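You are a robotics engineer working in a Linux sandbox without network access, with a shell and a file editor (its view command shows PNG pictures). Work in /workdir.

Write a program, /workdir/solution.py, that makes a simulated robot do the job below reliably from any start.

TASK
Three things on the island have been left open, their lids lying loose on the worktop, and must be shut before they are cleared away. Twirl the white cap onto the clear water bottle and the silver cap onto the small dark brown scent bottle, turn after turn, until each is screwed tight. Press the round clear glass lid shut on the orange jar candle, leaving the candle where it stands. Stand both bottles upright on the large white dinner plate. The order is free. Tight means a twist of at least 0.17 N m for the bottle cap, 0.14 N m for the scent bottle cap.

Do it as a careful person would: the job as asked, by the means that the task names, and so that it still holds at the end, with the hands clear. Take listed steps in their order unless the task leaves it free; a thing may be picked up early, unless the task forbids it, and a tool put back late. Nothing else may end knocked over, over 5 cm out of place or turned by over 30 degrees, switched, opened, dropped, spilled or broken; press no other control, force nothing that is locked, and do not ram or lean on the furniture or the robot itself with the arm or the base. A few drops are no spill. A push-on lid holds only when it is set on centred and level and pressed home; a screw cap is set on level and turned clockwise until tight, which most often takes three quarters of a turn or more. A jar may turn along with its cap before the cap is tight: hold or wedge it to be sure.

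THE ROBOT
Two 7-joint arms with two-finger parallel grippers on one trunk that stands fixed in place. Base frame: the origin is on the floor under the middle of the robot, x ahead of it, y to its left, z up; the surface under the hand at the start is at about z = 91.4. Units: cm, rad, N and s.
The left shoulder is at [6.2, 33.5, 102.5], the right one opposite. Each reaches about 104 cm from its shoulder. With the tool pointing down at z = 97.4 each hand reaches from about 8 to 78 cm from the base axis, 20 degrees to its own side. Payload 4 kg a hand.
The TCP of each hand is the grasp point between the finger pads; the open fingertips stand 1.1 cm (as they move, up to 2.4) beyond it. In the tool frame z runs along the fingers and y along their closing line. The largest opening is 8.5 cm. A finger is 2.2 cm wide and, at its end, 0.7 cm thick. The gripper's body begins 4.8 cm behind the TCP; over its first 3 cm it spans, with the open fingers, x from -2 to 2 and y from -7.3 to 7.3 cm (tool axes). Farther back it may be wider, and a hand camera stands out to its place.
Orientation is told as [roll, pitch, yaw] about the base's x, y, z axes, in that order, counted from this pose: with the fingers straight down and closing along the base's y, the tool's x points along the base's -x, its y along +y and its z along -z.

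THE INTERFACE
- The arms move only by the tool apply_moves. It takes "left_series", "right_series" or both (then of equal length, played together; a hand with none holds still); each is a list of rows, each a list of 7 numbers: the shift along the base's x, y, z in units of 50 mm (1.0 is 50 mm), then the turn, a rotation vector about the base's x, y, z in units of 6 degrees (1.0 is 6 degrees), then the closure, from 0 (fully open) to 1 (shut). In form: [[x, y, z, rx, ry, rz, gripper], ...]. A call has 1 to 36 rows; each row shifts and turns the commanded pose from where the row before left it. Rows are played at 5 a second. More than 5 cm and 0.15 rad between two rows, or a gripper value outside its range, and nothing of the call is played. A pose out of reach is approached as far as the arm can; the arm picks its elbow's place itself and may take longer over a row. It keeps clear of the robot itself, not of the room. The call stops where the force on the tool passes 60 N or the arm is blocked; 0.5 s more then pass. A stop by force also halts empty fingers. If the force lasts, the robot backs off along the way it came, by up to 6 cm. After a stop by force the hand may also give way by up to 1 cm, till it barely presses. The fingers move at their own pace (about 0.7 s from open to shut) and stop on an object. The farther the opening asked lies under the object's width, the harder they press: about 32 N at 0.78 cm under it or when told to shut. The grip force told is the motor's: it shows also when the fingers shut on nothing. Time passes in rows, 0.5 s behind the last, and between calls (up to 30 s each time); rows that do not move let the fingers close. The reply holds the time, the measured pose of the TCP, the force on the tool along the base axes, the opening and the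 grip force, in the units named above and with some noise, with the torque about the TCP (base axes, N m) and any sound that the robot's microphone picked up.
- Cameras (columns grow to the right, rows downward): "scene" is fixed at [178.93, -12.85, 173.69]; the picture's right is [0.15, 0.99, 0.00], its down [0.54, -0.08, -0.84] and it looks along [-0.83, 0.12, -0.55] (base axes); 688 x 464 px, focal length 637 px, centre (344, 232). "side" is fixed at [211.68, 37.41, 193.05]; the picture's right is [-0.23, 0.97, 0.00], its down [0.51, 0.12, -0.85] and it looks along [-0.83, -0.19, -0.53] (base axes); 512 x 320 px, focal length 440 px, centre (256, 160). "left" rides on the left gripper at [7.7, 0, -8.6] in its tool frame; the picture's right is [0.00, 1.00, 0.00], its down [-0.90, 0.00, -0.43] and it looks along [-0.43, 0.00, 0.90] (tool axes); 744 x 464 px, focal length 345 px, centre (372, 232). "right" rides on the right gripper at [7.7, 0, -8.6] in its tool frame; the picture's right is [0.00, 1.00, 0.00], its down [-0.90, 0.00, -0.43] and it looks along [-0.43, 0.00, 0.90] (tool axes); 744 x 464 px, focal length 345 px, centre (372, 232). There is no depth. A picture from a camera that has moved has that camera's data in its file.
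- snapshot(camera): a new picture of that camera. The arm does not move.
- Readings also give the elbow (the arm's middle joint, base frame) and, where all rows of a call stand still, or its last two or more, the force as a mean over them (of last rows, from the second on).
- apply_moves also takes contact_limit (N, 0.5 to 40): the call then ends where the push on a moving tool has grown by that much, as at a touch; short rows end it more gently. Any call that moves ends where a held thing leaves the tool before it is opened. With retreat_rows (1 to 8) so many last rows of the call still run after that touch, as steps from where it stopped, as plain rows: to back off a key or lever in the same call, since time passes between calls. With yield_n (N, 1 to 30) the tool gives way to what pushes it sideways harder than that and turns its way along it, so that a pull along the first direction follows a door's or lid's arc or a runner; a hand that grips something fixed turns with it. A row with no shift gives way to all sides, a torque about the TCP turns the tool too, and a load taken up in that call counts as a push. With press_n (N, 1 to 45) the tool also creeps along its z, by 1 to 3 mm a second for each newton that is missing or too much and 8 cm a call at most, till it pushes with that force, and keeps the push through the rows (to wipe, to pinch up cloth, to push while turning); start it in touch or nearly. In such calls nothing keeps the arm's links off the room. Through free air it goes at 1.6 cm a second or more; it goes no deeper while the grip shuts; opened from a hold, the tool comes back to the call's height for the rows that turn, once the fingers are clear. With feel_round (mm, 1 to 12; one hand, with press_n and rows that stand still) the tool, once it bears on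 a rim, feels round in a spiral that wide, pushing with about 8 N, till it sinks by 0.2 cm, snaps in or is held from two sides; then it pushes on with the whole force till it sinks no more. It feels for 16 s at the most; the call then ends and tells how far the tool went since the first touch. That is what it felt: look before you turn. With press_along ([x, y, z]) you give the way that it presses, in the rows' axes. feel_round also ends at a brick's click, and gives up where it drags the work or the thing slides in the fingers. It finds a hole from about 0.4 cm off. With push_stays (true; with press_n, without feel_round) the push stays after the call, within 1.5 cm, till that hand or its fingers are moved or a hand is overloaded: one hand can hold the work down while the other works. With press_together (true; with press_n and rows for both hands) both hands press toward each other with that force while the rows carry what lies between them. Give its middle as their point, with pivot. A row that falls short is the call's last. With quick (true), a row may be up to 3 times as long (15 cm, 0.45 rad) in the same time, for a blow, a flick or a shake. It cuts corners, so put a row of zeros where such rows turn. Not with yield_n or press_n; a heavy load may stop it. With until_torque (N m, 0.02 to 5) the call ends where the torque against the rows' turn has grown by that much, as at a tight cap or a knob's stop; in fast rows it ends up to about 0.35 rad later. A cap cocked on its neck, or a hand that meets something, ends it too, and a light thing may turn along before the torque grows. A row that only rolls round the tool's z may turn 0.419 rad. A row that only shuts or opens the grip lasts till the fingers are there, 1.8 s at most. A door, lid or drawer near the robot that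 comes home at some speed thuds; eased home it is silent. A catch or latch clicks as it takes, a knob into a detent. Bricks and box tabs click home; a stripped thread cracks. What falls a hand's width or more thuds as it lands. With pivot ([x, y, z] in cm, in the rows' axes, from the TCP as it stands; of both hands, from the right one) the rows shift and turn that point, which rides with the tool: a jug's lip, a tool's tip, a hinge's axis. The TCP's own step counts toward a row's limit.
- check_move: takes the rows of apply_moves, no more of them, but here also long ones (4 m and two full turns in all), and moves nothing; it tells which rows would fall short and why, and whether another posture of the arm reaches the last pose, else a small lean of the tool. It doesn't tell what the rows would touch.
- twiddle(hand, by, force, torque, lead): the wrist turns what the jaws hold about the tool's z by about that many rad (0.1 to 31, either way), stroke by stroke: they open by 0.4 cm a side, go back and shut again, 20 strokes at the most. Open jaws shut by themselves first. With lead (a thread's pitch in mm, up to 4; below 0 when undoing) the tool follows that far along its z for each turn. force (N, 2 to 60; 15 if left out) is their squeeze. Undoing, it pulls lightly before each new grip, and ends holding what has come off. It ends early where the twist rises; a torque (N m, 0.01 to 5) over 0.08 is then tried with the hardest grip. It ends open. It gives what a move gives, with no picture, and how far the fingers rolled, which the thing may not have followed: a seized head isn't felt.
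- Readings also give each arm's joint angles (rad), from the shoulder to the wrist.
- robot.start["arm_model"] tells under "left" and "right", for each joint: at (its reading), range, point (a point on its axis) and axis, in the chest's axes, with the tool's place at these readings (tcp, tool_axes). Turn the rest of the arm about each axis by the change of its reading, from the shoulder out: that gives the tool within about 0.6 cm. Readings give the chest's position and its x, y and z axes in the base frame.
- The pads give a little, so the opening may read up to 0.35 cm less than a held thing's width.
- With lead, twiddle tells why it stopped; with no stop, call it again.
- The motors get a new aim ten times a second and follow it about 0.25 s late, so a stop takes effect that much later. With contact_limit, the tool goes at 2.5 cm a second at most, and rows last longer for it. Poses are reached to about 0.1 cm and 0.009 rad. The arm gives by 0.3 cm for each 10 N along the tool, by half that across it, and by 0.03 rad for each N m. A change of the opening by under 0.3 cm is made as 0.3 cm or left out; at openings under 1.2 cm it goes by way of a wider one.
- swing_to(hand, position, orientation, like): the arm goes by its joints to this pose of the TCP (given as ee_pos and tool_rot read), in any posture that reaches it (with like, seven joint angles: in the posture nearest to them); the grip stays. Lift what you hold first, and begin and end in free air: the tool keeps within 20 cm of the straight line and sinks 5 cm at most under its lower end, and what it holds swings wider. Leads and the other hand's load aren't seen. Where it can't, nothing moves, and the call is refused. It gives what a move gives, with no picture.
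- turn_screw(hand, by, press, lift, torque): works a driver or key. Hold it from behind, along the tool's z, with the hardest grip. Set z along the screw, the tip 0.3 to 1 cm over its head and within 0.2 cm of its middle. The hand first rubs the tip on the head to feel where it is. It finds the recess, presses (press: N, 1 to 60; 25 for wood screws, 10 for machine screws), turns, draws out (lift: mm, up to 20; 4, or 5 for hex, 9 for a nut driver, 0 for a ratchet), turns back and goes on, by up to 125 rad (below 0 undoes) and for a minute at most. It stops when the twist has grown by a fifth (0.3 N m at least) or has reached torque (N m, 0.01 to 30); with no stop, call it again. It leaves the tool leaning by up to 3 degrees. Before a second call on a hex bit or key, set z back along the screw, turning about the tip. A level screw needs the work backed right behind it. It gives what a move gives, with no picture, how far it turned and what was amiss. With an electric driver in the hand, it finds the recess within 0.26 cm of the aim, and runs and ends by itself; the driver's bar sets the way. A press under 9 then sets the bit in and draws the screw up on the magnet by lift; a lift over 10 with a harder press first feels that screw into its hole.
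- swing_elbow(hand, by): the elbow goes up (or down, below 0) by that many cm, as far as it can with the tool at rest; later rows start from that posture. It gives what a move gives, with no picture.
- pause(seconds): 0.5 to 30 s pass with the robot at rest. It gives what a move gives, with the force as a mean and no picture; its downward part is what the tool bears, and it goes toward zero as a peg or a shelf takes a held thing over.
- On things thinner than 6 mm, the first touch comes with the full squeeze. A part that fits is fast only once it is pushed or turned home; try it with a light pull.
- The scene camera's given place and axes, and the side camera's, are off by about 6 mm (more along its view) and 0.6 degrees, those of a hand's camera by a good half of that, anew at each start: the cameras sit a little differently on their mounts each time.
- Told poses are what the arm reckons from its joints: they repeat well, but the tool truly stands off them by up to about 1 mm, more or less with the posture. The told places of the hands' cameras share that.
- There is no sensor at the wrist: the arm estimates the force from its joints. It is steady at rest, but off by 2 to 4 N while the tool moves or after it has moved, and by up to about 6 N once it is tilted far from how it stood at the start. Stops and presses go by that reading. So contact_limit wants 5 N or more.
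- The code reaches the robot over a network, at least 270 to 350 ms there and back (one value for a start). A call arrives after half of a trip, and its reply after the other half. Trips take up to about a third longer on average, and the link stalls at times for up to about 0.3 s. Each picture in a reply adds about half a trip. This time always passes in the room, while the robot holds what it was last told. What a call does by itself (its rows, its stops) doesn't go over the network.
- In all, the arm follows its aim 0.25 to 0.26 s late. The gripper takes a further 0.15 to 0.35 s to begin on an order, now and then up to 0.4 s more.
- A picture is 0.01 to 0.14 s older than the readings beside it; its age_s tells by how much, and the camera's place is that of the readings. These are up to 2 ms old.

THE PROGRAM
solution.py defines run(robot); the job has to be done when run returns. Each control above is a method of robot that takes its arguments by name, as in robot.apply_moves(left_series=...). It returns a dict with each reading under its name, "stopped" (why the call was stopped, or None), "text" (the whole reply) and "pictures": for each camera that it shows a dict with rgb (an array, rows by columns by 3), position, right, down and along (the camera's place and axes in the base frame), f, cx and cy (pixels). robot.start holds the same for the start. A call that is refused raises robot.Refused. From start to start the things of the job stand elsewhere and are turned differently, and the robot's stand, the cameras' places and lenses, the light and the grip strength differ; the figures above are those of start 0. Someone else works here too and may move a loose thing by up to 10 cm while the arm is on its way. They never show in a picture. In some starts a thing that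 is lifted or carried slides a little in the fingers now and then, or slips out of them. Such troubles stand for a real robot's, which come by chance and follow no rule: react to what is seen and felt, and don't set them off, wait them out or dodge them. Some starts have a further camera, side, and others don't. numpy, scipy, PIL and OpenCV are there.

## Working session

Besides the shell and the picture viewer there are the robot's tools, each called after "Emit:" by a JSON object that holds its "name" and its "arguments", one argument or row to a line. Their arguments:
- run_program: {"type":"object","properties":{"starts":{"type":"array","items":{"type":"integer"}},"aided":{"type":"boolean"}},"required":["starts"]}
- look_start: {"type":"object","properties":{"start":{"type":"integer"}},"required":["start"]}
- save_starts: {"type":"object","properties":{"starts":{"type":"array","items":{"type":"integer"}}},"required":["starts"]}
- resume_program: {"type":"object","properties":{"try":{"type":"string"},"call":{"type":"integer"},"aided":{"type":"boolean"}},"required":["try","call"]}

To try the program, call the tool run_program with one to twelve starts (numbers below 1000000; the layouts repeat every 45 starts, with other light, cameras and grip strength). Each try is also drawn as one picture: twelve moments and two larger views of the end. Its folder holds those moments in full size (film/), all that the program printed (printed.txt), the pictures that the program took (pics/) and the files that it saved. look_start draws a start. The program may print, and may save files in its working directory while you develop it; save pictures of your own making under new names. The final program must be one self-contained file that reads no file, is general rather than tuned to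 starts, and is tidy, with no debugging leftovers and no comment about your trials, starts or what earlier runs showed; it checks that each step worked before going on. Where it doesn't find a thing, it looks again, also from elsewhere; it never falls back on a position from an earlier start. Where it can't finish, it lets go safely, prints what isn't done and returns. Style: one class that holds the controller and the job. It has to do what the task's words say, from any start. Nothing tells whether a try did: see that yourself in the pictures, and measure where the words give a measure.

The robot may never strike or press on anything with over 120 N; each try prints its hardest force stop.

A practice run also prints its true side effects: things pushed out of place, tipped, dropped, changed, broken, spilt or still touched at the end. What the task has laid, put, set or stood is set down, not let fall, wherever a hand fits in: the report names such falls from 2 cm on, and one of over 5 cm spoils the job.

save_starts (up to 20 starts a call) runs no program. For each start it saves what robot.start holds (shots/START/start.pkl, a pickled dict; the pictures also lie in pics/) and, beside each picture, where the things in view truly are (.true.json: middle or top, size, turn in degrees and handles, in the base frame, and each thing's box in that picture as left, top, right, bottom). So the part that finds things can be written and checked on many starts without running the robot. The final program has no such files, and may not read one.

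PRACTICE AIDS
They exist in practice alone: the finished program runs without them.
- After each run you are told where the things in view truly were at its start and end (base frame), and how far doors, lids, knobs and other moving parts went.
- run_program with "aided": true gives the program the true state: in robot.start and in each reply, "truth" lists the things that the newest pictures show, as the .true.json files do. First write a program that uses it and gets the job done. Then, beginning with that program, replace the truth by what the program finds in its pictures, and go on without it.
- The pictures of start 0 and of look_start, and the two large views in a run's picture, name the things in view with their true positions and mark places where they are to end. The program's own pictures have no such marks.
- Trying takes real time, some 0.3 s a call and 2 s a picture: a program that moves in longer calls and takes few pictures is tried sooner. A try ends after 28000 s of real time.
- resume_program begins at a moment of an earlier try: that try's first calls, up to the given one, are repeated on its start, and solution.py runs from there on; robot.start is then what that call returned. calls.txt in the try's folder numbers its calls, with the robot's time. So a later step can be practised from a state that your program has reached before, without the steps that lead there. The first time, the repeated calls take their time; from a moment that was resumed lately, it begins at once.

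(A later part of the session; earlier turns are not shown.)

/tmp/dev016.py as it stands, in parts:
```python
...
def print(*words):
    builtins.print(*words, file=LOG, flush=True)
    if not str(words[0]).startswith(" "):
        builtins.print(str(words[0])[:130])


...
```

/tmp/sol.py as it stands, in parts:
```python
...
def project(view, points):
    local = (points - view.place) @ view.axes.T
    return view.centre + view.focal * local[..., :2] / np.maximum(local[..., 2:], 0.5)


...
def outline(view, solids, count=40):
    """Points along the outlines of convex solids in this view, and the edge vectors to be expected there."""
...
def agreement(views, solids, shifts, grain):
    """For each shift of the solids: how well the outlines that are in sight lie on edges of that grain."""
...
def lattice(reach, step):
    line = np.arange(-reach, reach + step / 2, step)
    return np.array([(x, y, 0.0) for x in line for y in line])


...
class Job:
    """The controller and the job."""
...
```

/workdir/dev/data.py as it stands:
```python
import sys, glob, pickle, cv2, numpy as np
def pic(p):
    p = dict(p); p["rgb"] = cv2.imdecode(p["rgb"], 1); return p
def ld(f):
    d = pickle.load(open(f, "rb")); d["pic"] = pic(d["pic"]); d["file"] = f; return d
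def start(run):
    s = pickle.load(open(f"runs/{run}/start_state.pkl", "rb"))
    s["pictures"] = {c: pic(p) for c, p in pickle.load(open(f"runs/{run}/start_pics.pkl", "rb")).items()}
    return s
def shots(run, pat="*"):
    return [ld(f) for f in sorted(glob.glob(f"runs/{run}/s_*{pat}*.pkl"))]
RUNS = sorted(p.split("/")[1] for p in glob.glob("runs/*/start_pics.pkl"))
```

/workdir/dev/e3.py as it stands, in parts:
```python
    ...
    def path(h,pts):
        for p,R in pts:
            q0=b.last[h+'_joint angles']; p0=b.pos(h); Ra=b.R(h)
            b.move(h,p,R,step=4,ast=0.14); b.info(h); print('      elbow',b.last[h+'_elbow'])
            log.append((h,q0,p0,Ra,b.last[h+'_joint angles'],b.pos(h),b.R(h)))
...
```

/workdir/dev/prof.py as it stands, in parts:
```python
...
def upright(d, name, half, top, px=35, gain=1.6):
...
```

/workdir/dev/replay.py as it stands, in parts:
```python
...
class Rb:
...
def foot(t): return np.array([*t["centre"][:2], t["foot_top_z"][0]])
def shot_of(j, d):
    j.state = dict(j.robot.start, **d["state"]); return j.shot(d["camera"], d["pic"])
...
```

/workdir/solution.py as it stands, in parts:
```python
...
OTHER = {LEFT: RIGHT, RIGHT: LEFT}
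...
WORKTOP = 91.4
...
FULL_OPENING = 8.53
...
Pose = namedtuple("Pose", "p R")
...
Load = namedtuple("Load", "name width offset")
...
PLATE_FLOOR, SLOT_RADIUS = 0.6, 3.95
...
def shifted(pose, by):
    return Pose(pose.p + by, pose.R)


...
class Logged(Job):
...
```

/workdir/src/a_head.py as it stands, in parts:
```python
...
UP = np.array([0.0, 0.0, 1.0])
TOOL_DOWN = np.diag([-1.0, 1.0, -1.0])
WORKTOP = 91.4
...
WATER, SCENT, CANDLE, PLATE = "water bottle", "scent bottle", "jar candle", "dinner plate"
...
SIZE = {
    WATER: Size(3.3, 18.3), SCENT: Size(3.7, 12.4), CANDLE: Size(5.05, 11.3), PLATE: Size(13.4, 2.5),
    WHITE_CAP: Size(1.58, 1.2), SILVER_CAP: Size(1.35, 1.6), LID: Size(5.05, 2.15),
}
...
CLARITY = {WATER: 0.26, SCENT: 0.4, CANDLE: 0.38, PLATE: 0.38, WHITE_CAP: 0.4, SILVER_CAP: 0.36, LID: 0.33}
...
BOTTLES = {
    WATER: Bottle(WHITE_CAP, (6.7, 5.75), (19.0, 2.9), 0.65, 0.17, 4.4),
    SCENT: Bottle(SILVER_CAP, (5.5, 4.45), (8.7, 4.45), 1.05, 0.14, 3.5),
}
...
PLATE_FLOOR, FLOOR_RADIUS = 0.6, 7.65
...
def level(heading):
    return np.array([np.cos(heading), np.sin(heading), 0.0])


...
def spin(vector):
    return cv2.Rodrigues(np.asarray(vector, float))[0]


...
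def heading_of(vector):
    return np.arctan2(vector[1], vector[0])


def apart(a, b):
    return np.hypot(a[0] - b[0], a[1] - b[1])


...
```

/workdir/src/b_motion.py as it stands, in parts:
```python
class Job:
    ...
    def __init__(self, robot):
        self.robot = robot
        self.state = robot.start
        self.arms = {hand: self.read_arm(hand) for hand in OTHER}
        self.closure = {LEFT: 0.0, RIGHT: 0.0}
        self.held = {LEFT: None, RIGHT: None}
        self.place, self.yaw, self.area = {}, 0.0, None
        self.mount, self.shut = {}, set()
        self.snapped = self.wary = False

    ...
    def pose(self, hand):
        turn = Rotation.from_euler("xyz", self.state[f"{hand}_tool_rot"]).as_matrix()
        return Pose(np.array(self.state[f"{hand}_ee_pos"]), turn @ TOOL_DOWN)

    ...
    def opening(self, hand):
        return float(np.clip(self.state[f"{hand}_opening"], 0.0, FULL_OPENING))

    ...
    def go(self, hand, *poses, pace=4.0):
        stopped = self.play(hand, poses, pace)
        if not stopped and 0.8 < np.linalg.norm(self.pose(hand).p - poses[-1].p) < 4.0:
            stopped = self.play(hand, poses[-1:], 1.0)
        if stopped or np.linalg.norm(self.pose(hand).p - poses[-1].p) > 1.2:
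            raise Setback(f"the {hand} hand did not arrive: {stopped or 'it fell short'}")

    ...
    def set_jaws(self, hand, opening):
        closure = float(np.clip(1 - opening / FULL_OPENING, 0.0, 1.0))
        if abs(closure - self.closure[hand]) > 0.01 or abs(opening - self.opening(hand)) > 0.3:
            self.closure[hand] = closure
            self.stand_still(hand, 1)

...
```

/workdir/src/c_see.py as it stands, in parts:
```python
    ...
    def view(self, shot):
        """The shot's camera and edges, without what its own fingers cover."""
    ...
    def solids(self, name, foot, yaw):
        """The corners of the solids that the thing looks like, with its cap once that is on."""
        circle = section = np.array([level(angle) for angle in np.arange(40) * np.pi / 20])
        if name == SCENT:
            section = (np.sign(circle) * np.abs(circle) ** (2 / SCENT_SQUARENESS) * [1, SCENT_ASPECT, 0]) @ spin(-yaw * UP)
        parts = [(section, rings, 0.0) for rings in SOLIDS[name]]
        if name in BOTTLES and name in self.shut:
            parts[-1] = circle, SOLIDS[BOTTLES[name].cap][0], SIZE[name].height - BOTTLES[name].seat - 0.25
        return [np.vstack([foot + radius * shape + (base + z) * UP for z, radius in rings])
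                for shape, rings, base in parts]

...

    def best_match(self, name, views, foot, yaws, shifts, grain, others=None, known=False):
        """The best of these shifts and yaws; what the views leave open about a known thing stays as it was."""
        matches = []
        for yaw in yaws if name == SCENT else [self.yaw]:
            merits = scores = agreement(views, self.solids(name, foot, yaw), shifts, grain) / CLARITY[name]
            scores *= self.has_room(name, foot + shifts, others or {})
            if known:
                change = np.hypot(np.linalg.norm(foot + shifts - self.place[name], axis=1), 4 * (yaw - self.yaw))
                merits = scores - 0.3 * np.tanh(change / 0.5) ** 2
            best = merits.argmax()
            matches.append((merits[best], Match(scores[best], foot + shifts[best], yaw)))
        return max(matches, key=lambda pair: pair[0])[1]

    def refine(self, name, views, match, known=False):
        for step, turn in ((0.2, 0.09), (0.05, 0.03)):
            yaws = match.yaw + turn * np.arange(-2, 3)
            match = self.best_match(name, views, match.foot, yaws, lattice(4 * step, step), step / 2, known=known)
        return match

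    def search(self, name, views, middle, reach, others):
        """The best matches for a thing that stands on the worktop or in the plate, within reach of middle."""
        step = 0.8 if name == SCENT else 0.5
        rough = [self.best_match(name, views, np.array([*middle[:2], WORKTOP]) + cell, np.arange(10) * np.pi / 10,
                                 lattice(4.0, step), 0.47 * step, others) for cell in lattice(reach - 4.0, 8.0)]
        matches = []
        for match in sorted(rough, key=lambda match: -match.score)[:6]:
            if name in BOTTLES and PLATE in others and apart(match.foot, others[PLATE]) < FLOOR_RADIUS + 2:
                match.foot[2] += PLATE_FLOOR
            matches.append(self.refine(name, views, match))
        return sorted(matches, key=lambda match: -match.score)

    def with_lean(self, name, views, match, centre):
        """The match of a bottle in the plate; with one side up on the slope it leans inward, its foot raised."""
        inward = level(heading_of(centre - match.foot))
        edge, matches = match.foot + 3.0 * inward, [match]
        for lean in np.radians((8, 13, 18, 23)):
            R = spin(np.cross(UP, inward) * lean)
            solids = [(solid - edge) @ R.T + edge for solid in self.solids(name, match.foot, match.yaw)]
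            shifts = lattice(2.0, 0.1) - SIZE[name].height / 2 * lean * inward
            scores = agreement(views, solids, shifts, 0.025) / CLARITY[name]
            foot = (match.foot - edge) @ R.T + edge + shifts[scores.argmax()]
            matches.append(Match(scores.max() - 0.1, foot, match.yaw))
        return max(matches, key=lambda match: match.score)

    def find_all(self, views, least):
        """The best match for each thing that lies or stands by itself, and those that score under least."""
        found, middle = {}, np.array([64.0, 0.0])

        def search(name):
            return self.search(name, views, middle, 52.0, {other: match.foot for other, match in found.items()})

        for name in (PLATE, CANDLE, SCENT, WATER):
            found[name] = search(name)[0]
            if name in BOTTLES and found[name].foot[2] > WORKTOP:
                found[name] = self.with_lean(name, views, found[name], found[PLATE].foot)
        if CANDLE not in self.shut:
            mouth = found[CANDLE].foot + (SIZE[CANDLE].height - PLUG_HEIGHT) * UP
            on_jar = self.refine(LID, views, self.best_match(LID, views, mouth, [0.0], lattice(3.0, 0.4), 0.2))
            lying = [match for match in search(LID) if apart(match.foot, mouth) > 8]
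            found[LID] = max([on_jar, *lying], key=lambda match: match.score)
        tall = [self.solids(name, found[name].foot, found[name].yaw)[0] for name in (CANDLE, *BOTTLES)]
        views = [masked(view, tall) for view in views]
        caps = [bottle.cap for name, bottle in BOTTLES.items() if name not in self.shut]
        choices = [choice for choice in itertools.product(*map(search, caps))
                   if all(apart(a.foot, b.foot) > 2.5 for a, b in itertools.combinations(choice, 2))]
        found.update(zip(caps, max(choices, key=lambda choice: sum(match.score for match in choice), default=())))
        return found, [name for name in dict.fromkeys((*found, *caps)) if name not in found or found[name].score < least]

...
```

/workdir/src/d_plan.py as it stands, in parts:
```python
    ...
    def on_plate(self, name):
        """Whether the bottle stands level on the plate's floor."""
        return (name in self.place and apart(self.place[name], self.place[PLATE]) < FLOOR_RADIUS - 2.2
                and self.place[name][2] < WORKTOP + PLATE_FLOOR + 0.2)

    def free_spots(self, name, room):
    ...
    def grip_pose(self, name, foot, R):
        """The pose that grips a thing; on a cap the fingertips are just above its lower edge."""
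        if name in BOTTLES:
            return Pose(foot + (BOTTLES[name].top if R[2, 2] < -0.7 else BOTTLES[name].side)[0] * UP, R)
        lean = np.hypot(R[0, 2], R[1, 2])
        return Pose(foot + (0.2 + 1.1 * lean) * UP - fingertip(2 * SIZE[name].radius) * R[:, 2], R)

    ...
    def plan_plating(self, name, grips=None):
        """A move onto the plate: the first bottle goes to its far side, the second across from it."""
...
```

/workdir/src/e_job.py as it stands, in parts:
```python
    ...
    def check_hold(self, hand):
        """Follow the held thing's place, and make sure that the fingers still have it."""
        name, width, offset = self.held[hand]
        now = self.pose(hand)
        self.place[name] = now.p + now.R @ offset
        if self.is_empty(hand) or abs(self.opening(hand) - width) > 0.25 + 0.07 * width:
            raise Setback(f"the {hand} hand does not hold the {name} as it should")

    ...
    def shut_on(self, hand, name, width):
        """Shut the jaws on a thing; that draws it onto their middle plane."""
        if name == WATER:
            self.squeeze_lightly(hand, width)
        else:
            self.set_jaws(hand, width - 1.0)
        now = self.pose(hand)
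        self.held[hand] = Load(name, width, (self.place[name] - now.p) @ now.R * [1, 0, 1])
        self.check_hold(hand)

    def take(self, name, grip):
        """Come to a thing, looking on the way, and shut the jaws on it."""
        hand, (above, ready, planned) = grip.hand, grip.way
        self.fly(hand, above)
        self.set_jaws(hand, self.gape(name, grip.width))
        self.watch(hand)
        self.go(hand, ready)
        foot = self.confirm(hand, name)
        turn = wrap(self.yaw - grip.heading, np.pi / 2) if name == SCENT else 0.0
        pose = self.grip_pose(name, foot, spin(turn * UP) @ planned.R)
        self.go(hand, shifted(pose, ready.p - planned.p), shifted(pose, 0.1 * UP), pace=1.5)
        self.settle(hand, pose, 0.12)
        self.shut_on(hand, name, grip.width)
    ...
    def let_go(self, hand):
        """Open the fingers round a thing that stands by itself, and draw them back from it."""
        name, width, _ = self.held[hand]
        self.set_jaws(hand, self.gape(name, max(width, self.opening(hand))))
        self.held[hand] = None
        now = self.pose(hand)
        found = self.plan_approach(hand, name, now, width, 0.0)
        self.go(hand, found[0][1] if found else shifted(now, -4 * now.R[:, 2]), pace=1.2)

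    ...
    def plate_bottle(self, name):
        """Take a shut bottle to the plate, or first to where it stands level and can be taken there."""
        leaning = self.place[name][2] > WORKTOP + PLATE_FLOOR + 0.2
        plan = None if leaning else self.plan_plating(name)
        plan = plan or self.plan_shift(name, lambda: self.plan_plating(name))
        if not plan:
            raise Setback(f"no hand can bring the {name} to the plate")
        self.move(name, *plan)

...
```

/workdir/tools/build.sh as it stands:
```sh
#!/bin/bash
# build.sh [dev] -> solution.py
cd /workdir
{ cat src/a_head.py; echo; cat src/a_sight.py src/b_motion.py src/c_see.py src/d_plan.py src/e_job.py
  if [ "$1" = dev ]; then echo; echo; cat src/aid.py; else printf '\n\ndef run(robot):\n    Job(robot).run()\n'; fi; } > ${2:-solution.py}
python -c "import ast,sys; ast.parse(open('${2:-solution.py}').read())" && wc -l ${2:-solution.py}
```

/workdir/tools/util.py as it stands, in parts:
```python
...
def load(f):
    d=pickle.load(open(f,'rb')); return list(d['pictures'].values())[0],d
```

```bash
cd /workdir; cat > dev/lean.py <<'E'
# last surveys: score of the upright and the leaning bottle
import sys; sys.path.insert(0, "dev")
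from replay import *
for run in sys.argv[1:]:
    D = [d for d in shots(run, "survey")][-4:]; j = Job(Rb(start(run)))
    if len(D[0]["shut"]) < 3: continue
    j.mount = D[-1]["mount"]; j.shut = D[0]["shut"]; T = {}
    for d in D: T.update(d["truth"])
    views = [j.view(shot_of(j, d)) for d in D]; out = run
    for n in BOTTLES:
        m = j.search(n, views, foot(T[n]), 4.0, {PLATE: foot(T[PLATE])})[0]
        t = time.time(); l = j.with_lean(n, views, m._replace(score=-1), foot(T[PLATE]))
        out += "  %s up %.2f lean %.2f dz %.2f r %.1f" % (n[:5], m.score, l.score + 0.1, l.foot[2] - m.foot[2], apart(foot(T[n]), foot(T[PLATE])))
    print(out, "%.1fs" % (time.time() - t), flush=True)
E
OMP_NUM_THREADS=1 python dev/lean.py $(ls runs | grep '^01[56]_') 2>&1 | tail -30
```

```text
015_start11  water up 0.92 lean 0.59 dz 0.42 r 4.0  scent up 0.83 lean 0.86 dz 0.42 r 3.9 0.1s
015_start12  water up 1.15 lean 0.76 dz 0.42 r 3.3  scent up 1.31 lean 0.76 dz 0.42 r 3.7 0.1s
015_start13  water up 1.22 lean 0.75 dz 0.42 r 4.0  scent up 1.09 lean 0.78 dz 0.42 r 3.9 0.1s
015_start15  water up 1.19 lean 0.63 dz 0.42 r 4.1  scent up 1.30 lean 0.75 dz 0.42 r 3.9 0.1s
015_start16  water up 1.22 lean 0.75 dz 0.42 r 4.3  scent up 1.27 lean 0.81 dz 0.42 r 4.0 0.1s
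015_start17  water up 1.07 lean 0.66 dz 0.42 r 4.1  scent up 1.36 lean 0.88 dz 0.42 r 4.2 0.1s
015_start19  water up 1.23 lean 0.71 dz 0.42 r 3.9  scent up 1.11 lean 0.76 dz 0.42 r 4.0 0.1s
015_start21  water up 1.39 lean 0.68 dz 0.42 r 4.0  scent up 1.14 lean 0.65 dz 0.42 r 3.6 0.1s
015_start23  water up 1.11 lean 0.76 dz 0.42 r 4.1  scent up 1.06 lean 0.74 dz 0.42 r 4.1 0.1s
015_start24  water up 1.14 lean 0.82 dz 0.42 r 4.4  scent up 1.24 lean 0.86 dz 0.42 r 4.0 0.1s
015_start25  water up 1.12 lean 0.79 dz 0.42 r 4.0  scent up 1.29 lean 0.90 dz 0.42 r 4.0 0.1s
015_start8  water up 1.23 lean 0.74 dz 0.42 r 4.6  scent up 1.09 lean 0.80 dz 0.42 r 3.6 0.1s
016_start26  water up 1.12 lean 0.63 dz 0.42 r 4.0  scent up 1.08 lean 0.65 dz 0.42 r 4.2 0.1s
016_start27  water up 1.03 lean 0.67 dz 0.42 r 3.9  scent up 1.45 lean 0.93 dz 0.42 r 4.0 0.1s
016_start28  water up 1.15 lean 0.72 dz 0.42 r 4.2  scent up 1.48 lean 0.89 dz 0.42 r 4.1 0.1s
016_start29  water up 1.35 lean 0.75 dz 0.42 r 3.3  scent up 0.54 lean 0.85 dz 0.67 r 5.2 0.1s
016_start30  water up 1.03 lean 0.68 dz 0.42 r 3.7  scent up 1.16 lean 0.79 dz 0.42 r 4.3 0.1s
016_start31  water up 1.15 lean 0.69 dz 0.42 r 3.5  scent up 1.30 lean 0.70 dz 0.42 r 4.2 0.1s
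016_start32  water up 1.20 lean 0.71 dz 0.42 r 4.0  scent up 1.08 lean 0.69 dz 0.42 r 4.0 0.1s
016_start33  water up 1.24 lean 0.86 dz 0.42 r 4.0  scent up 1.41 lean 0.96 dz 0.42 r 4.0 0.1s
016_start34  water up 1.11 lean 0.64 dz 0.42 r 4.5  scent up 1.26 lean 0.82 dz 0.42 r 4.0 0.1s
016_start37  water up 1.18 lean 0.67 dz 0.42 r 4.2  scent up 1.13 lean 0.72 dz 0.42 r 4.1 0.1s
016_start38  water up 1.32 lean 0.68 dz 0.42 r 4.4  scent up 1.31 lean 0.78 dz 0.42 r 4.1 0.1s
```

```bash
cd /workdir; cat > dev/moved.py <<'E'
# jumps of things that no hand held
import sys, glob, pickle, numpy as np
for run in sys.argv[1:]:
    last, touched = {}, set()
    st = pickle.load(open(f"runs/{run}/start_state.pkl", "rb"))
    names = {"water bottle": "water bottle", "room scent bottle": "scent bottle", "jar candle": "jar candle", "dinner plate": "dinner plate", "bottle cap": "white cap", "scent bottle cap": "silver cap", "candle lid": "glass lid"}
    for t in st.get("truth") or []:
        if t["name"] in names: last[names[t["name"]]] = np.array(t["centre"])
    for f in sorted(glob.glob(f"runs/{run}/s_*.pkl")):
        d = pickle.load(open(f, "rb"))
        for n, t in d["truth"].items():
            c = np.array(t["centre"])
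            if n in last and n in d["place"] and np.hypot(*(c - last[n])[:2]) > 1.5 and np.hypot(*(c - d["place"][n])[:2]) > 1.5 or (n in last and not d["place"] and np.hypot(*(c - last[n])[:2]) > 1.5):
                print(run, f.split("/")[-1], n, last[n], "->", c, [l and l[0] for l in d["held"].values()])
            last[n] = c
E
python dev/moved.py $(ls runs | grep '^01[456]_')
```

```text
014_start4 s_085_left_survey.pkl scent bottle [40.3 11.2 97.6] -> [40.5 12.8 97.6] [None, None]
014_start8 s_162_left_survey.pkl white cap [ 52.5 -30.7 114.3] -> [ 37.8  14.1 138.8] [None, None]
014_start8 s_164_left_survey.pkl white cap [ 37.8  14.1 138.8] -> [ 62.5   8.6 134.9] [None, None]
014_start8 s_168_right_survey.pkl white cap [ 62.5   8.6 134.9] -> [ 31.4  56.  133.9] [None, None]
014_start8 s_173_left_survey.pkl white cap [ 31.4  56.  133.8] -> [ 29.2   5.8 133.3] [None, None]
014_start8 s_175_left_survey.pkl white cap [ 29.2   5.8 133.3] -> [ 49.1  24.7 133.5] [None, None]
014_start8 s_177_left_survey.pkl white cap [ 49.1  24.7 133.5] -> [ 55.8  -9.4 133. ] [None, None]
014_start8 s_179_left_survey.pkl white cap [ 55.8  -9.4 133. ] -> [ 76.1  14.4 129.6] [None, None]
014_start8 s_182_right_survey.pkl white cap [ 76.1  14.4 129.6] -> [ 31.5  56.  133.9] [None, None]
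014_start8 s_191_left_survey.pkl white cap [ 31.5  56.  133.9] -> [ 37.7  14.3 138.9] [None, None]
014_start8 s_193_left_survey.pkl white cap [ 37.7  14.3 138.9] -> [ 62.6   8.5 134.7] [None, None]
014_start8 s_196_right_survey.pkl white cap [ 62.6   8.5 134.7] -> [ 31.5  56.  133.9] [None, None]
014_start8 s_201_left_survey.pkl white cap [ 31.5  56.  133.9] -> [ 29.2   5.9 133.3] [None, None]
014_start8 s_203_left_survey.pkl white cap [ 29.2   5.9 133.3] -> [ 49.   24.7 133.5] [None, None]
014_start8 s_205_left_survey.pkl white cap [ 49.   24.7 133.5] -> [ 55.8  -9.3 133. ] [None, None]
014_start8 s_207_left_survey.pkl white cap [ 55.8  -9.3 133. ] -> [ 76.   14.  129.6] [None, None]
014_start8 s_210_right_survey.pkl white cap [ 76.   14.  129.6] -> [ 31.5  56.  133.9] [None, None]
014_start8 s_219_left_survey.pkl white cap [ 31.5  56.  133.9] -> [ 37.8  14.2 138.9] [None, None]
014_start8 s_221_left_survey.pkl white cap [ 37.8  14.2 138.9] -> [ 62.5   8.6 134.8] [None, None]
014_start8 s_224_right_survey.pkl white cap [ 62.5   8.6 134.8] -> [ 31.5  56.  133.9] [None, None]
014_start8 s_229_left_survey.pkl white cap [ 31.5  56.  133.9] -> [ 29.3   5.9 133.4] [None, None]
014_start8 s_231_left_survey.pkl white cap [ 29.3   5.9 133.4] -> [ 49.2  24.8 133.5] [None, None]
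014_start8 s_233_left_survey.pkl white cap [ 49.2  24.8 133.5] -> [ 55.8  -9.3 133. ] [None, None]
014_start8 s_235_left_survey.pkl white cap [ 55.8  -9.3 133. ] -> [ 76.   14.  129.7] [None, None]
014_start8 s_238_right_survey.pkl white cap [ 76.   14.  129.7] -> [ 31.4  56.  133.9] [None, None]
014_start8 s_247_left_survey.pkl white cap [ 31.4  56.  133.9] -> [ 37.7  14.3 138.8] [None, None]
014_start8 s_249_left_survey.pkl white cap [ 37.7  14.3 138.8] -> [ 62.5   8.5 134.8] [None, None]
014_start8 s_252_right_survey.pkl white cap [ 62.5   8.5 134.8] -> [ 31.4  56.  133.9] [None, None]
014_start8 s_257_left_survey.pkl white cap [ 31.5  56.  133.9] -> [ 29.3   5.9 133.4] [None, None]
014_start8 s_259_left_survey.pkl white cap [ 29.3   5.9 133.4] -> [ 49.1  24.8 133.4] [None, None]
014_start8 s_261_left_survey.pkl white cap [ 49.1  24.8 133.4] -> [ 55.8  -9.4 133. ] [None, None]
014_start8 s_263_left_survey.pkl white cap [ 55.8  -9.4 133. ] -> [ 76.1  14.2 129.6] [None, None]
014_start8 s_266_right_survey.pkl white cap [ 76.1  14.2 129.6] -> [ 31.5  55.9 133.9] [None, None]
014_start8 s_275_left_survey.pkl white cap [ 31.5  56.  133.8] -> [ 37.8  14.2 138.9] [None, None]
014_start8 s_277_left_survey.pkl white cap [ 37.8  14.2 138.9] -> [ 62.5   8.6 134.8] [None, None]
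014_start8 s_280_right_survey.pkl white cap [ 62.5   8.6 134.8] -> [ 31.5  56.  133.9] [None, None]
014_start8 s_285_left_survey.pkl white cap [ 31.5  56.  133.9] -> [ 29.2   5.8 133.3] [None, None]
014_start8 s_287_left_survey.pkl white cap [ 29.2   5.8 133.3] -> [ 49.   24.7 133.6] [None, None]
014_start8 s_289_left_survey.pkl white cap [ 49.   24.7 133.6] -> [ 55.8  -9.4 133. ] [None, None]
014_start8 s_291_left_survey.pkl white cap [ 55.8  -9.4 133. ] -> [ 76.1  14.3 129.6] [None, None]
014_start8 s_294_right_survey.pkl white cap [ 76.1  14.3 129.6] -> [ 31.5  56.  133.9] [None, None]
014_start8 s_303_left_survey.pkl white cap [ 31.5  56.  133.9] -> [ 37.8  14.2 138.9] [None, None]
014_start8 s_305_left_survey.pkl white cap [ 37.8  14.2 138.9] -> [ 62.4   8.5 134.9] [None, None]
014_start8 s_308_right_survey.pkl white cap [ 62.4   8.5 134.9] -> [ 31.4  55.9 133.8] [None, None]
014_start8 s_313_left_survey.pkl white cap [ 31.4  55.9 133.8] -> [ 29.2   5.9 133.3] [None, None]
014_start8 s_315_left_survey.pkl white cap [ 29.2   5.9 133.3] -> [ 49.   24.7 133.5] [None, None]
014_start8 s_317_left_survey.pkl white cap [ 49.   24.7 133.5] -> [ 55.8  -9.4 133. ] [None, None]
014_start8 s_319_left_survey.pkl white cap [ 55.8  -9.4 133. ] -> [ 76.1  14.4 129.7] [None, None]
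014_start8 s_322_right_survey.pkl white cap [ 76.1  14.4 129.7] -> [ 31.5  56.1 133.9] [None, None]
015_start17 s_133_right_survey.pkl glass lid [ 75.  -30.   92.5] -> [ 68.7 -31.7  92.5] [None, None]
015_start21 s_119_left_survey.pkl scent bottle [ 76.3  16.7 104.4] -> [73.7 19.  97.6] [None, None]
016_start29 s_118_left_survey.pkl scent bottle [ 69.6  20.  101. ] -> [66.4 18.7 97.6] [None, None]
016_start32 s_146_right_survey.pkl glass lid [ 70.  -30.   92.5] -> [ 82.5 -23.7  92.5] [None, None]
016_start32 s_177_right_survey.pkl glass lid [ 82.5 -23.7  92.5] -> [ 80.8 -21.2  92.5] [None, None]
```

```bash
cd /workdir; cat > dev/leanview.py <<'E'
import sys; sys.path.insert(0, "dev")
from replay import *
rows = []
for run in sys.argv[1:]:
    D = [d for d in shots(run, "survey")][-4:]; j = Job(Rb(start(run)))
    j.mount = D[-1]["mount"]; j.shut = D[0]["shut"]; T = {}
    for d in D: T.update(d["truth"])
    S = [shot_of(j, d) for d in D]; views = [j.view(s) for s in S]
    m = j.search(SCENT, views, foot(T[SCENT]), 12.0, {PLATE: foot(T[PLATE])})[0]
    print(run, m, T[SCENT], T[PLATE]["centre"], T[WATER]["centre"])
    row = []
    for s, v in zip(S, views):
        im = cv2.resize((255 * (s.picture["rgb"] / 255.) ** 0.6).astype(np.uint8)[:, :, ::-1], None, fx=3, fy=3, interpolation=cv2.INTER_CUBIC)
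        pts, _ = outline(v, j.solids(SCENT, m.foot, m.yaw))
        for p in project(v, pts): cv2.circle(im, tuple(((p + .5) * 3).astype(int)), 1, (0, 255, 0), -1)
        c = ((project(v, m.foot + 6 * UP) + .5) * 3).astype(int)
        im = cv2.copyMakeBorder(im, 600, 600, 600, 600, 0); c = np.clip(c, -300, 2400) + 600
        row.append(im[c[1] - 200:c[1] + 200, c[0] - 180:c[0] + 180])
        print("   ", "%.2f" % (agreement([v], j.solids(SCENT, m.foot, m.yaw), np.zeros((1, 3)), 0.025)[0] / CLARITY[SCENT]))
    rows.append(np.hstack(row))
cv2.imwrite("view/a.png", np.vstack(rows))
E
python dev/leanview.py 015_start11 016_start29
```

```text
015_start11 Match(score=np.float64(0.8302072355011456), foot=array([90.95,  0.25, 92.  ]), yaw=np.float64(2.4391148575128554)) {'name': 'room scent bottle', 'centre': [90.9, 0.4, 98.2], 'size': [7.2, 4.5, 12.4], 'yaw': -39.0, 'tilt': 0, 'foot_top_z': [92.0, 104.4]} [87.7, 2.6, 92.6] [83.8, 3.6, 101.2]
    0.00
    0.90
    0.00
    0.70
016_start29 Match(score=np.float64(0.5380434727071962), foot=array([82.55, 20.45, 92.  ]), yaw=np.float64(0.5241592653589793)) {'name': 'room scent bottle', 'centre': [84.5, 21.0, 98.8], 'size': [7.2, 4.5, 12.4], 'yaw': 171.0, 'tilt': 12, 'foot_top_z': [91.9, 105.7]} [89.7, 21.2, 92.6] [92.6, 19.6, 101.2]
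    0.27
    0.60
    0.00
    0.40
```

View /workdir/view/a.png

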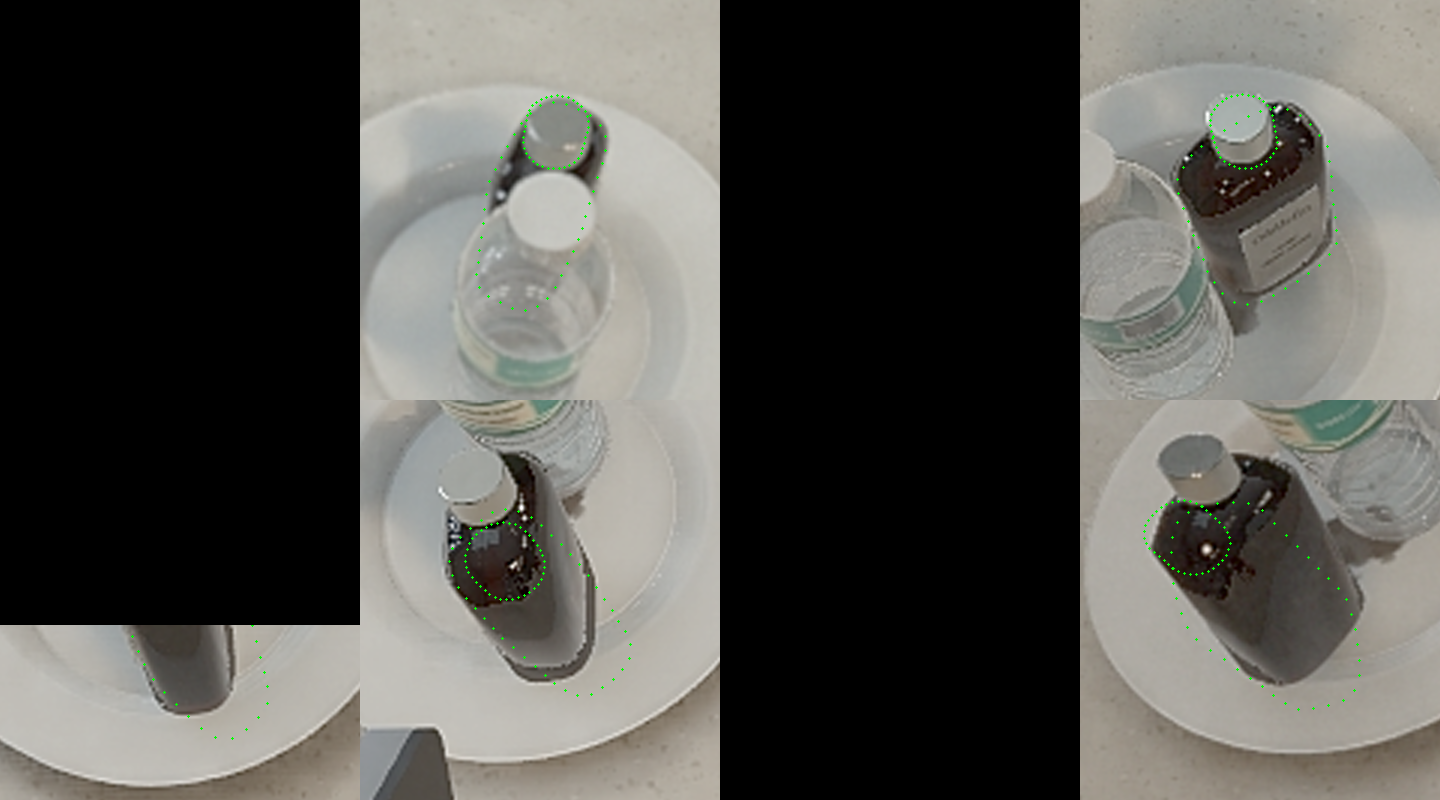

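```bash
cd /workdir; python - <<'E'
import re
def sub(f,a,b):
    s=open(f).read(); assert s.count(a)==1,(f,a,s.count(a)); open(f,'w').write(s.replace(a,b))
f='src/c_see.py'
s=open(f).read()
a=s.index('    def with_lean'); b=s.index('    def find_all')
open(f,'w').write(s[:a]+'''    def with_lean(self, name, views, upright, centre):
        """The match of a bottle in the plate; with one side up on the slope it leans inward, its foot raised."""
        inward, matches = level(heading_of(centre - upright.foot)), []
        for angle in np.radians((9, 14, 19)):
            lean = spin(np.cross(UP, inward) * angle)
            foot = upright.foot + angle * (3.0 * UP - SIZE[name].height / 2 * inward)
            rough = self.best_match(name, views, foot, ALL_YAWS, lattice(4.0, 0.5), 0.25, lean=lean)
            matches.append(self.refine(name, views, rough, lean=lean))
        leaning = max(matches, key=lambda match: match.score)
        return leaning if leaning.score > upright.score + 0.15 else upright

'''+s[b:])
sub(f,'''shifts, grain, others=None, known=False):''','''shifts, grain, others=None, known=False, lean=UPRIGHT):''')
sub(f,'''            merits = scores = agreement(views, self.solids(name, foot, yaw), shifts, grain) / CLARITY[name]
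''','''            solids = [foot + (solid - foot) @ lean.T for solid in self.solids(name, foot, yaw)]
            merits = scores = agreement(views, solids, shifts, grain) / CLARITY[name]
''')
sub(f,'''    def refine(self, name, views, match, known=False):''','''    def refine(self, name, views, match, **options):''')
sub(f,'''step / 2, known=known)''','''step / 2, **options)''')
sub(f,'''WORKTOP]) + cell, np.arange(10) * np.pi / 10,
''','''WORKTOP]) + cell, ALL_YAWS,
''')
sub('src/a_head.py','''TOOL_DOWN = np.diag([-1.0, 1.0, -1.0])''','''UPRIGHT, TOOL_DOWN = np.eye(3), np.diag([-1.0, 1.0, -1.0])
ALL_YAWS = np.arange(10) * np.pi / 10''')
sub('src/aid.py','''    def refine(self, name, views, match, known=False):
        match = super().refine(name, views, match, known)''','''    def refine(self, name, views, match, **options):
        match = super().refine(name, views, match, **options)''')
sub('dev/lean.py','l.score + 0.1','l.score')
E
tools/build.sh "" /tmp/sol.py; OMP_NUM_THREADS=1 python dev/lean.py $(ls runs | grep '^01[456]_') 2>&1 | tail -30
```

```text
1349 /tmp/sol.py
014_start2  water up 0.93 lean 0.56 dz 0.47 r 3.6  scent up 1.36 lean 0.82 dz 0.47 r 3.7 0.2s
014_start3  water up 1.21 lean 0.59 dz 0.47 r 4.1  scent up 1.37 lean 0.79 dz 0.47 r 4.1 0.2s
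014_start4  water up 1.05 lean 0.61 dz 0.47 r 4.5  scent up 1.35 lean 0.94 dz 0.47 r 3.8 0.2s
014_start5  water up 1.14 lean 0.65 dz 0.47 r 3.6  scent up 1.34 lean 0.70 dz 0.47 r 4.2 0.2s
014_start7  water up 1.17 lean 0.79 dz 0.47 r 4.1  scent up 1.35 lean 0.87 dz 0.47 r 3.9 0.2s
015_start11  water up 0.92 lean 0.58 dz 0.47 r 4.0  scent up 0.83 lean 0.88 dz 0.47 r 3.9 0.2s
015_start12  water up 1.15 lean 0.73 dz 0.47 r 3.3  scent up 1.31 lean 0.72 dz 0.47 r 3.7 0.2s
015_start13  water up 1.22 lean 0.70 dz 0.47 r 4.0  scent up 1.09 lean 0.82 dz 0.47 r 3.9 0.2s
015_start15  water up 1.19 lean 0.60 dz 0.47 r 4.1  scent up 1.30 lean 0.80 dz 0.47 r 3.9 0.2s
015_start16  water up 1.22 lean 0.71 dz 0.47 r 4.3  scent up 1.27 lean 0.84 dz 0.47 r 4.0 0.2s
015_start17  water up 1.07 lean 0.63 dz 0.47 r 4.1  scent up 1.36 lean 0.87 dz 0.47 r 4.2 0.2s
015_start19  water up 1.23 lean 0.64 dz 0.47 r 3.9  scent up 1.11 lean 0.75 dz 0.47 r 4.0 0.2s
015_start21  water up 1.39 lean 0.68 dz 0.47 r 4.0  scent up 1.14 lean 0.69 dz 0.47 r 3.6 0.2s
015_start23  water up 1.11 lean 0.75 dz 0.47 r 4.1  scent up 1.06 lean 0.75 dz 0.47 r 4.1 0.2s
015_start24  water up 1.14 lean 0.78 dz 0.47 r 4.4  scent up 1.24 lean 0.90 dz 0.47 r 4.0 0.2s
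015_start25  water up 1.12 lean 0.76 dz 0.47 r 4.0  scent up 1.29 lean 0.92 dz 0.47 r 4.0 0.2s
015_start8  water up 1.23 lean 0.70 dz 0.47 r 4.6  scent up 1.09 lean 0.82 dz 0.47 r 3.6 0.2s
016_start26  water up 1.12 lean 0.63 dz 0.47 r 4.0  scent up 1.08 lean 0.64 dz 0.47 r 4.2 0.2s
016_start27  water up 1.03 lean 0.66 dz 0.47 r 3.9  scent up 1.45 lean 0.94 dz 0.47 r 4.0 0.2s
016_start28  water up 1.15 lean 0.69 dz 0.47 r 4.2  scent up 1.48 lean 0.91 dz 0.47 r 4.1 0.2s
016_start29  water up 1.35 lean 0.71 dz 0.47 r 3.3  scent up 0.54 lean 1.19 dz 0.73 r 5.2 0.2s
016_start30  water up 1.03 lean 0.63 dz 0.47 r 3.7  scent up 1.16 lean 0.77 dz 0.47 r 4.3 0.2s
016_start31  water up 1.15 lean 0.66 dz 0.47 r 3.5  scent up 1.30 lean 0.72 dz 0.47 r 4.2 0.2s
016_start32  water up 1.20 lean 0.65 dz 0.47 r 4.0  scent up 1.08 lean 0.71 dz 0.47 r 4.0 0.2s
016_start33  water up 1.24 lean 0.83 dz 0.47 r 4.0  scent up 1.41 lean 1.00 dz 0.47 r 4.0 0.2s
016_start34  water up 1.11 lean 0.64 dz 0.47 r 4.5  scent up 1.26 lean 0.80 dz 0.47 r 4.0 0.2s
016_start37  water up 1.18 lean 0.66 dz 0.47 r 4.2  scent up 1.13 lean 0.69 dz 0.47 r 4.1 0.2s
016_start38  water up 1.32 lean 0.64 dz 0.47 r 4.4  scent up 1.31 lean 0.80 dz 0.47 r 4.1 0.2s
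```

```bash
cd /workdir; python - <<'E'
import re
def sub(f,a,b):
    s=open(f).read(); assert s.count(a)==1,(f,a,s.count(a)); open(f,'w').write(s.replace(a,b))
f='src/c_see.py'
s=open(f).read()
a=s.index('    def with_lean'); b=s.index('    def find_all')
open(f,'w').write(s[:a]+'''    def fit_lean(self, name, views, upright, centre):
        """The match of a bottle in the plate; with one side up on the slope it leans inward, and that is noted."""
        inward, trials = level(heading_of(centre - upright.foot)), []
        for angle in np.radians((9, 14, 19)):
            self.lean[name] = spin(np.cross(UP, inward) * angle)
            foot = upright.foot + angle * (3.0 * UP - SIZE[name].height / 2 * inward)
            rough = self.best_match(name, views, foot, ALL_YAWS, lattice(4.0, 0.5), 0.25)
            trials.append((self.refine(name, views, rough), self.lean.pop(name)))
        leaning, lean = max(trials, key=lambda trial: trial[0].score)
        if leaning.score < upright.score + 0.15:
            return upright
        self.lean[name] = lean
        return leaning

'''+s[b:])
sub(f,'''shifts, grain, others=None, known=False, lean=UPRIGHT):''','''shifts, grain, others=None, known=False):''')
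sub(f,'''            solids = [foot + (solid - foot) @ lean.T for solid in self.solids(name, foot, yaw)]
            merits = scores = agreement(views, solids, shifts, grain) / CLARITY[name]
''','''            merits = scores = agreement(views, self.solids(name, foot, yaw), shifts, grain) / CLARITY[name]
''')
sub(f,'''    def refine(self, name, views, match, **options):''','''    def refine(self, name, views, match, known=False):''')
sub(f,'''step / 2, **options)''','''step / 2, known=known)''')
sub(f,'''        return [np.vstack([foot + radius * shape + (base + z) * UP for z, radius in rings])
''','''        lean = self.lean.get(name, UPRIGHT)
        return [foot + np.vstack([radius * shape + (base + z) * UP for z, radius in rings]) @ lean.T
''')
sub(f,'self.with_lean(','self.fit_lean(')
sub(f,'''        found, middle = {}, np.array([64.0, 0.0])
''','''        found, middle, self.lean = {}, np.array([64.0, 0.0]), {}
''')
sub('src/b_motion.py','''self.place, self.yaw, self.area = {}, 0.0, None''','''self.place, self.lean, self.yaw, self.area = {}, {}, 0.0, None''')
sub('src/d_plan.py','''        return (name in self.place and apart(self.place[name], self.place[PLATE]) < FLOOR_RADIUS - 2.2
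                and self.place[name][2] < WORKTOP + PLATE_FLOOR + 0.2)
''','''        level_stand = name in self.place and name not in self.lean
        return level_stand and apart(self.place[name], self.place[PLATE]) < FLOOR_RADIUS - 2.0
''')
sub('src/d_plan.py','''            return Pose(foot + (BOTTLES[name].top if R[2, 2] < -0.7 else BOTTLES[name].side)[0] * UP, R)
        lean = np.hypot(R[0, 2], R[1, 2])
        return Pose(foot + (0.2 + 1.1 * lean) * UP''','''            height = (BOTTLES[name].top if R[2, 2] < -0.7 else BOTTLES[name].side)[0]
            return Pose(foot + height * self.lean.get(name, UPRIGHT) @ UP, R)
        slant = np.hypot(R[0, 2], R[1, 2])
        return Pose(foot + (0.2 + 1.1 * slant) * UP''')
sub('src/e_job.py','''        leaning = self.place[name][2] > WORKTOP + PLATE_FLOOR + 0.2
        plan = None if leaning else self.plan_plating(name)
''','''        plan = None if name in self.lean else self.plan_plating(name)
''')
sub('src/e_job.py','''        self.held[hand] = None
        now = self.pose(hand)
        found =''','''        self.held[hand] = None
        self.lean.pop(name, None)
        now = self.pose(hand)
        found =''')
# tidy the regrip
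sub('src/e_job.py','''        self.check_hold(hand)
        proper = self.grip_pose(cap, self.place[cap] * [1, 1, 0] + (neck[2] - seat) * UP, now.R)
        if abs(proper.p[2] - self.pose(hand).p[2]) > 0.3:
            self.set_jaws(hand, self.held[hand].width + 0.8)
            self.place[cap][2] = neck[2] - seat
            self.go(hand, shifted(self.pose(hand), (proper.p[2] - self.pose(hand).p[2]) * UP), pace=0.3)
            self.shut_on(hand, cap, self.held[hand].width)
        return True
''','''        self.check_hold(hand)
        self.place[cap][2] = neck[2] - seat
        self.renew_grip(hand)
        return True

    def renew_grip(self, hand):
        """Take a seated cap anew if it has crept up or down in the fingers."""
        (cap, width, _), now = self.held[hand], self.pose(hand)
        creep = self.grip_pose(cap, self.place[cap], now.R).p[2] - now.p[2]
        if abs(creep) > 0.3:
            self.set_jaws(hand, width + 0.8)
            self.go(hand, shifted(now, creep * UP), pace=0.3)
            self.shut_on(hand, cap, width)
''')
E
cat > dev/resume.py <<'E'


def run(robot):
    import glob
    base, number = RESUME
    first = pickle.load(open(base + "/start_state.pkl", "rb"))
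    files = sorted(glob.glob(base + "/s_*.pkl"))
    D = [pickle.load(open(f, "rb")) for f in files]
    after = next(d for f, d in zip(files, D) if int(f.split("/")[-1][2:5]) >= number)
    robot.start["arm_model"] = first["arm_model"]
    j = Logged(robot)
    j.state = dict(j.state)
    j.count, j.mount, j.shut, j.place, j.yaw = number, after["mount"], after["shut"], after["place"], after["yaw"]
    j.held = {h: l and Load(*l) for h, l in after["held"].items()}
    places = next(d["place"] for d in D if d["place"])
    j.area = Delaunay([p[:2] for p in (*places.values(), first["left_ee_pos"], first["right_ee_pos"])])
    j.closure = {h: float(np.clip(1 - (j.opening(h) - (1.0 if j.held[h] else 0)) / FULL_OPENING, 0, 1)) for h in OTHER}
    j.run()
E
cat > tools/resume.sh <<'E'
#!/bin/bash
# resume.sh run call
cd /workdir; tools/build.sh dev; echo "RESUME = ('/workdir/runs/$1', $2)" >> solution.py; cat dev/resume.py >> solution.py
E
chmod +x tools/resume.sh; tools/resume.sh 016_start29 188; sed -n '186,190p' runs/016_start29/calls.txt
```

```text
1450 solution.py
186 460.8 s apply_moves
187 462.3 s apply_moves
188 466.4 s swing_to
189 470.3 s swing_to
190 471.7 s apply_moves
```

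Emit:
{"name": "resume_program", "arguments": {
  "try": "016_start29",
  "call": 188,
  "aided": true
}}

```text
start 29: the program ran to its end; ended at 584 s after 57 calls; force stops 0; side effects: none; picture: runs/018_start29/film.png
truly, at the start (base frame, cm): room scent bottle middle [46.2, 26.0, 97.6], turned 44.0 degrees; jar candle middle [74.6, -9.9, 97.1], turned 174.0 degrees; dinner plate middle [89.7, 21.2, 92.6], turned 131.0 degrees; water bottle middle [55.0, -29.1, 100.5], turned -169.0 degrees; scent bottle cap middle [47.0, 19.2, 92.2], turned -90.0 degrees; bottle cap middle [47.0, -20.8, 92.0], turned -90.0 degrees
truly, at the end (base frame, cm): room scent bottle middle [85.0, 21.6, 98.2], turned 172.0 degrees; jar candle middle [74.6, -9.9, 97.1], turned 174.0 degrees; dinner plate middle [89.7, 21.2, 92.6], turned 131.0 degrees; water bottle middle [92.6, 19.6, 101.2], turned -112.0 degrees; candle lid middle [74.6, -9.9, 102.8], turned -79.0 degrees
The job is done.
```

```bash
cd /workdir; sed 's/ q=\[[^]]*\]//; s/ F=\[[^]]*\]//' runs/018_start29/log.txt | cut -c1-170 | grep -v "survey/\|silver cap\|fly/swing" | head -60; tools/build.sh dev; OMP_NUM_THREADS=1 timeout 550 tools/mockall.sh 2>&1 | tail -8; cat tools/mockall.sh
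```

```text
   TILTED scent bottle [84.3, 20.5, 98.8] 13
   TILTED scent bottle [84.3, 20.5, 98.8] 13
   TILTED scent bottle [84.3, 20.5, 98.8] 13
   TILTED scent bottle [84.3, 20.5, 98.8] 13
   mounts {'left': [-0.19, -0.34, -0.03, 0.21, 0.25, -0.03], 'right': [-0.13, -0.12, 0.15, 0.02, 0.49, 0.02], 'scene': [-0.03, -0.02, -0.73, -0.61, -0.08, -0.09]}
   found dinner plate [89.6, 21.2, 91.4] s=0.93 err=[-0.1, -0.05, 0.0]
   found jar candle [74.6, -9.8, 91.4] s=1.08 err=[0.0, 0.05, 0.0]
   found scent bottle [82.7, 20.3, 92.7] s=1.15 err=[-1.6, -0.24, 0.83] yaw err -1
   found water bottle [92.6, 19.6, 92.0] s=1.32 err=[-0.05, 0.0, 0.0]
   missing [] 8s
  #202 t=514 take/set_jaws l  p=[76.12, 21.68, 124.4] w=7.48 gf=0  (5s)
   TILTED scent bottle [84.3, 20.5, 98.8] 13
   TILTED scent bottle [84.3, 20.5, 98.8] 13
  #205 t=517 move/take l  p=[76.1, 21.67, 99.6] w=7.48 gf=0  (7s)
   TILTED scent bottle [84.3, 20.5, 98.8] 13
   saw scent bottle [83.0, 20.2, 92.7] s=1.00 err=[-1.35, -0.34, 0.83] yaw err -2
  #207 t=520 move/take l  p=[84.29, 20.36, 98.11] w=7.48 gf=0  (7s)
  #208 t=522 shut_on/set_jaws l  p=[84.32, 20.41, 98.17] w=4.40 gf=20  (4s)
  #209 t=525 deliver/carry l  p=[68.01, 18.91, 103.45] w=4.40 gf=19  (8s)
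   TILTED scent bottle [68.0, 18.9, 104.0] 13
   SLID scent bottle 0.81
   TILTED scent bottle [68.0, 18.9, 104.0] 13
   SLID scent bottle 0.91
   slide scent bottle 0.60 err [-1.23, 0.33, 0.31]
  #212 t=531 touch_down/lower l {'contact_limit': 6.0} p=[68.06, 18.93, 97.57] w=4.40 gf=20 stopped in row 20 (left hand): touch (11s)
  #213 t=532 let_go/set_jaws l  p=[68.01, 18.91, 97.57] w=7.48 gf=0  (3s)
  #214 t=534 deliver/let_go l  p=[64.11, 19.91, 99.07] w=7.48 gf=0  (5s)
   saw scent bottle [67.0, 19.1, 91.3] s=0.96 err=[0.3, -0.1, -0.11] yaw err 0
  #216 t=536 deliver/rise l  p=[64.15, 19.9, 124.46] w=7.48 gf=0  (7s)
  #217 t=537 take/fly l  p=[63.03, 19.87, 124.34] w=7.48 gf=0  (3s)
  #220 t=541 move/take l  p=[63.04, 19.94, 98.29] w=7.48 gf=0  (6s)
   saw scent bottle [67.2, 19.0, 91.3] s=0.97 err=[0.45, -0.15, -0.11] yaw err 2
  #222 t=543 move/take l  p=[67.28, 19.04, 96.83] w=7.48 gf=0  (4s)
  #223 t=544 take/settle l  p=[67.07, 19.1, 96.86] w=7.48 gf=0  (3s)
  #224 t=545 shut_on/set_jaws l  p=[67.08, 19.12, 96.86] w=4.44 gf=20  (3s)
  #225 t=548 deliver/carry l  p=[70.59, 19.59, 103.61] w=4.44 gf=20  (6s)
   slide scent bottle -0.10 err [0.48, -0.04, 0.04]
  #228 t=551 deliver/carry l  p=[84.93, 21.71, 103.57] w=4.40 gf=19  (7s)
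   slide scent bottle 0.30 err [0.55, 0.0, 0.11]
  #231 t=557 touch_down/lower l {'contact_limit': 6.0} p=[85.14, 21.7, 97.89] w=4.40 gf=20 stopped in row 21 (left hand): touch (14s)
  #232 t=558 let_go/set_jaws l  p=[84.9, 21.67, 97.88] w=7.48 gf=0  (3s)
  #233 t=561 deliver/let_go l  p=[76.96, 22.8, 99.38] w=7.48 gf=0  (3s)
   saw scent bottle [85.3, 21.7, 91.9] s=0.90 err=[0.29, 0.08, -0.07] yaw err -0
  #235 t=563 deliver/rise l  p=[76.98, 22.82, 124.34] w=7.48 gf=0  (3s)
   mounts {'left': [-0.19, -0.34, -0.03, 0.21, 0.25, -0.03], 'right': [-0.13, -0.12, 0.15, 0.02, 0.49, 0.02], 'scene': [-0.03, -0.02, -0.73, -0.61, -0.08, -0.09]}
   found dinner plate [89.6, 21.2, 91.4] s=1.03 err=[-0.15, -0.05, 0.0]
   found jar candle [74.5, -10.0, 91.4] s=1.10 err=[-0.1, -0.05, 0.0]
   found scent bottle [85.0, 21.6, 92.0] s=1.34 err=[-0.05, 0.05, 0.0] yaw err -2
   found water bottle [92.5, 19.7, 92.0] s=1.37 err=[-0.1, 0.05, 0.0]
   missing [] 8s
The job is done.
1450 solution.py
  File "/workdir/tools/mock.py", line 74, in next_step
    try: super().next_step()
         ~~~~~~~~~~~~~~~~~^^
  File "<string>", line 1327, in next_step
  File "<string>", line 1183, in shut_a_bottle
  File "<string>", line 1160, in cap_bottle
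  File "<string>", line 1104, in set_cap_on
ValueError: too many values to unpack (expected 5)
#!/bin/bash
F=a_head.py,a_sight.py,b_motion.py,c_see.py,d_plan.py,e_job.py
(timeout 560 python3 tools/mock.py $F 0 22 $1 $2 > /tmp/m1.txt 2>&1 &  timeout 560 python3 tools/mock.py $F 22 45 $1 $2 > /tmp/m2.txt 2>&1; wait); cat /tmp/m1.txt /tmp/m2.txt
```

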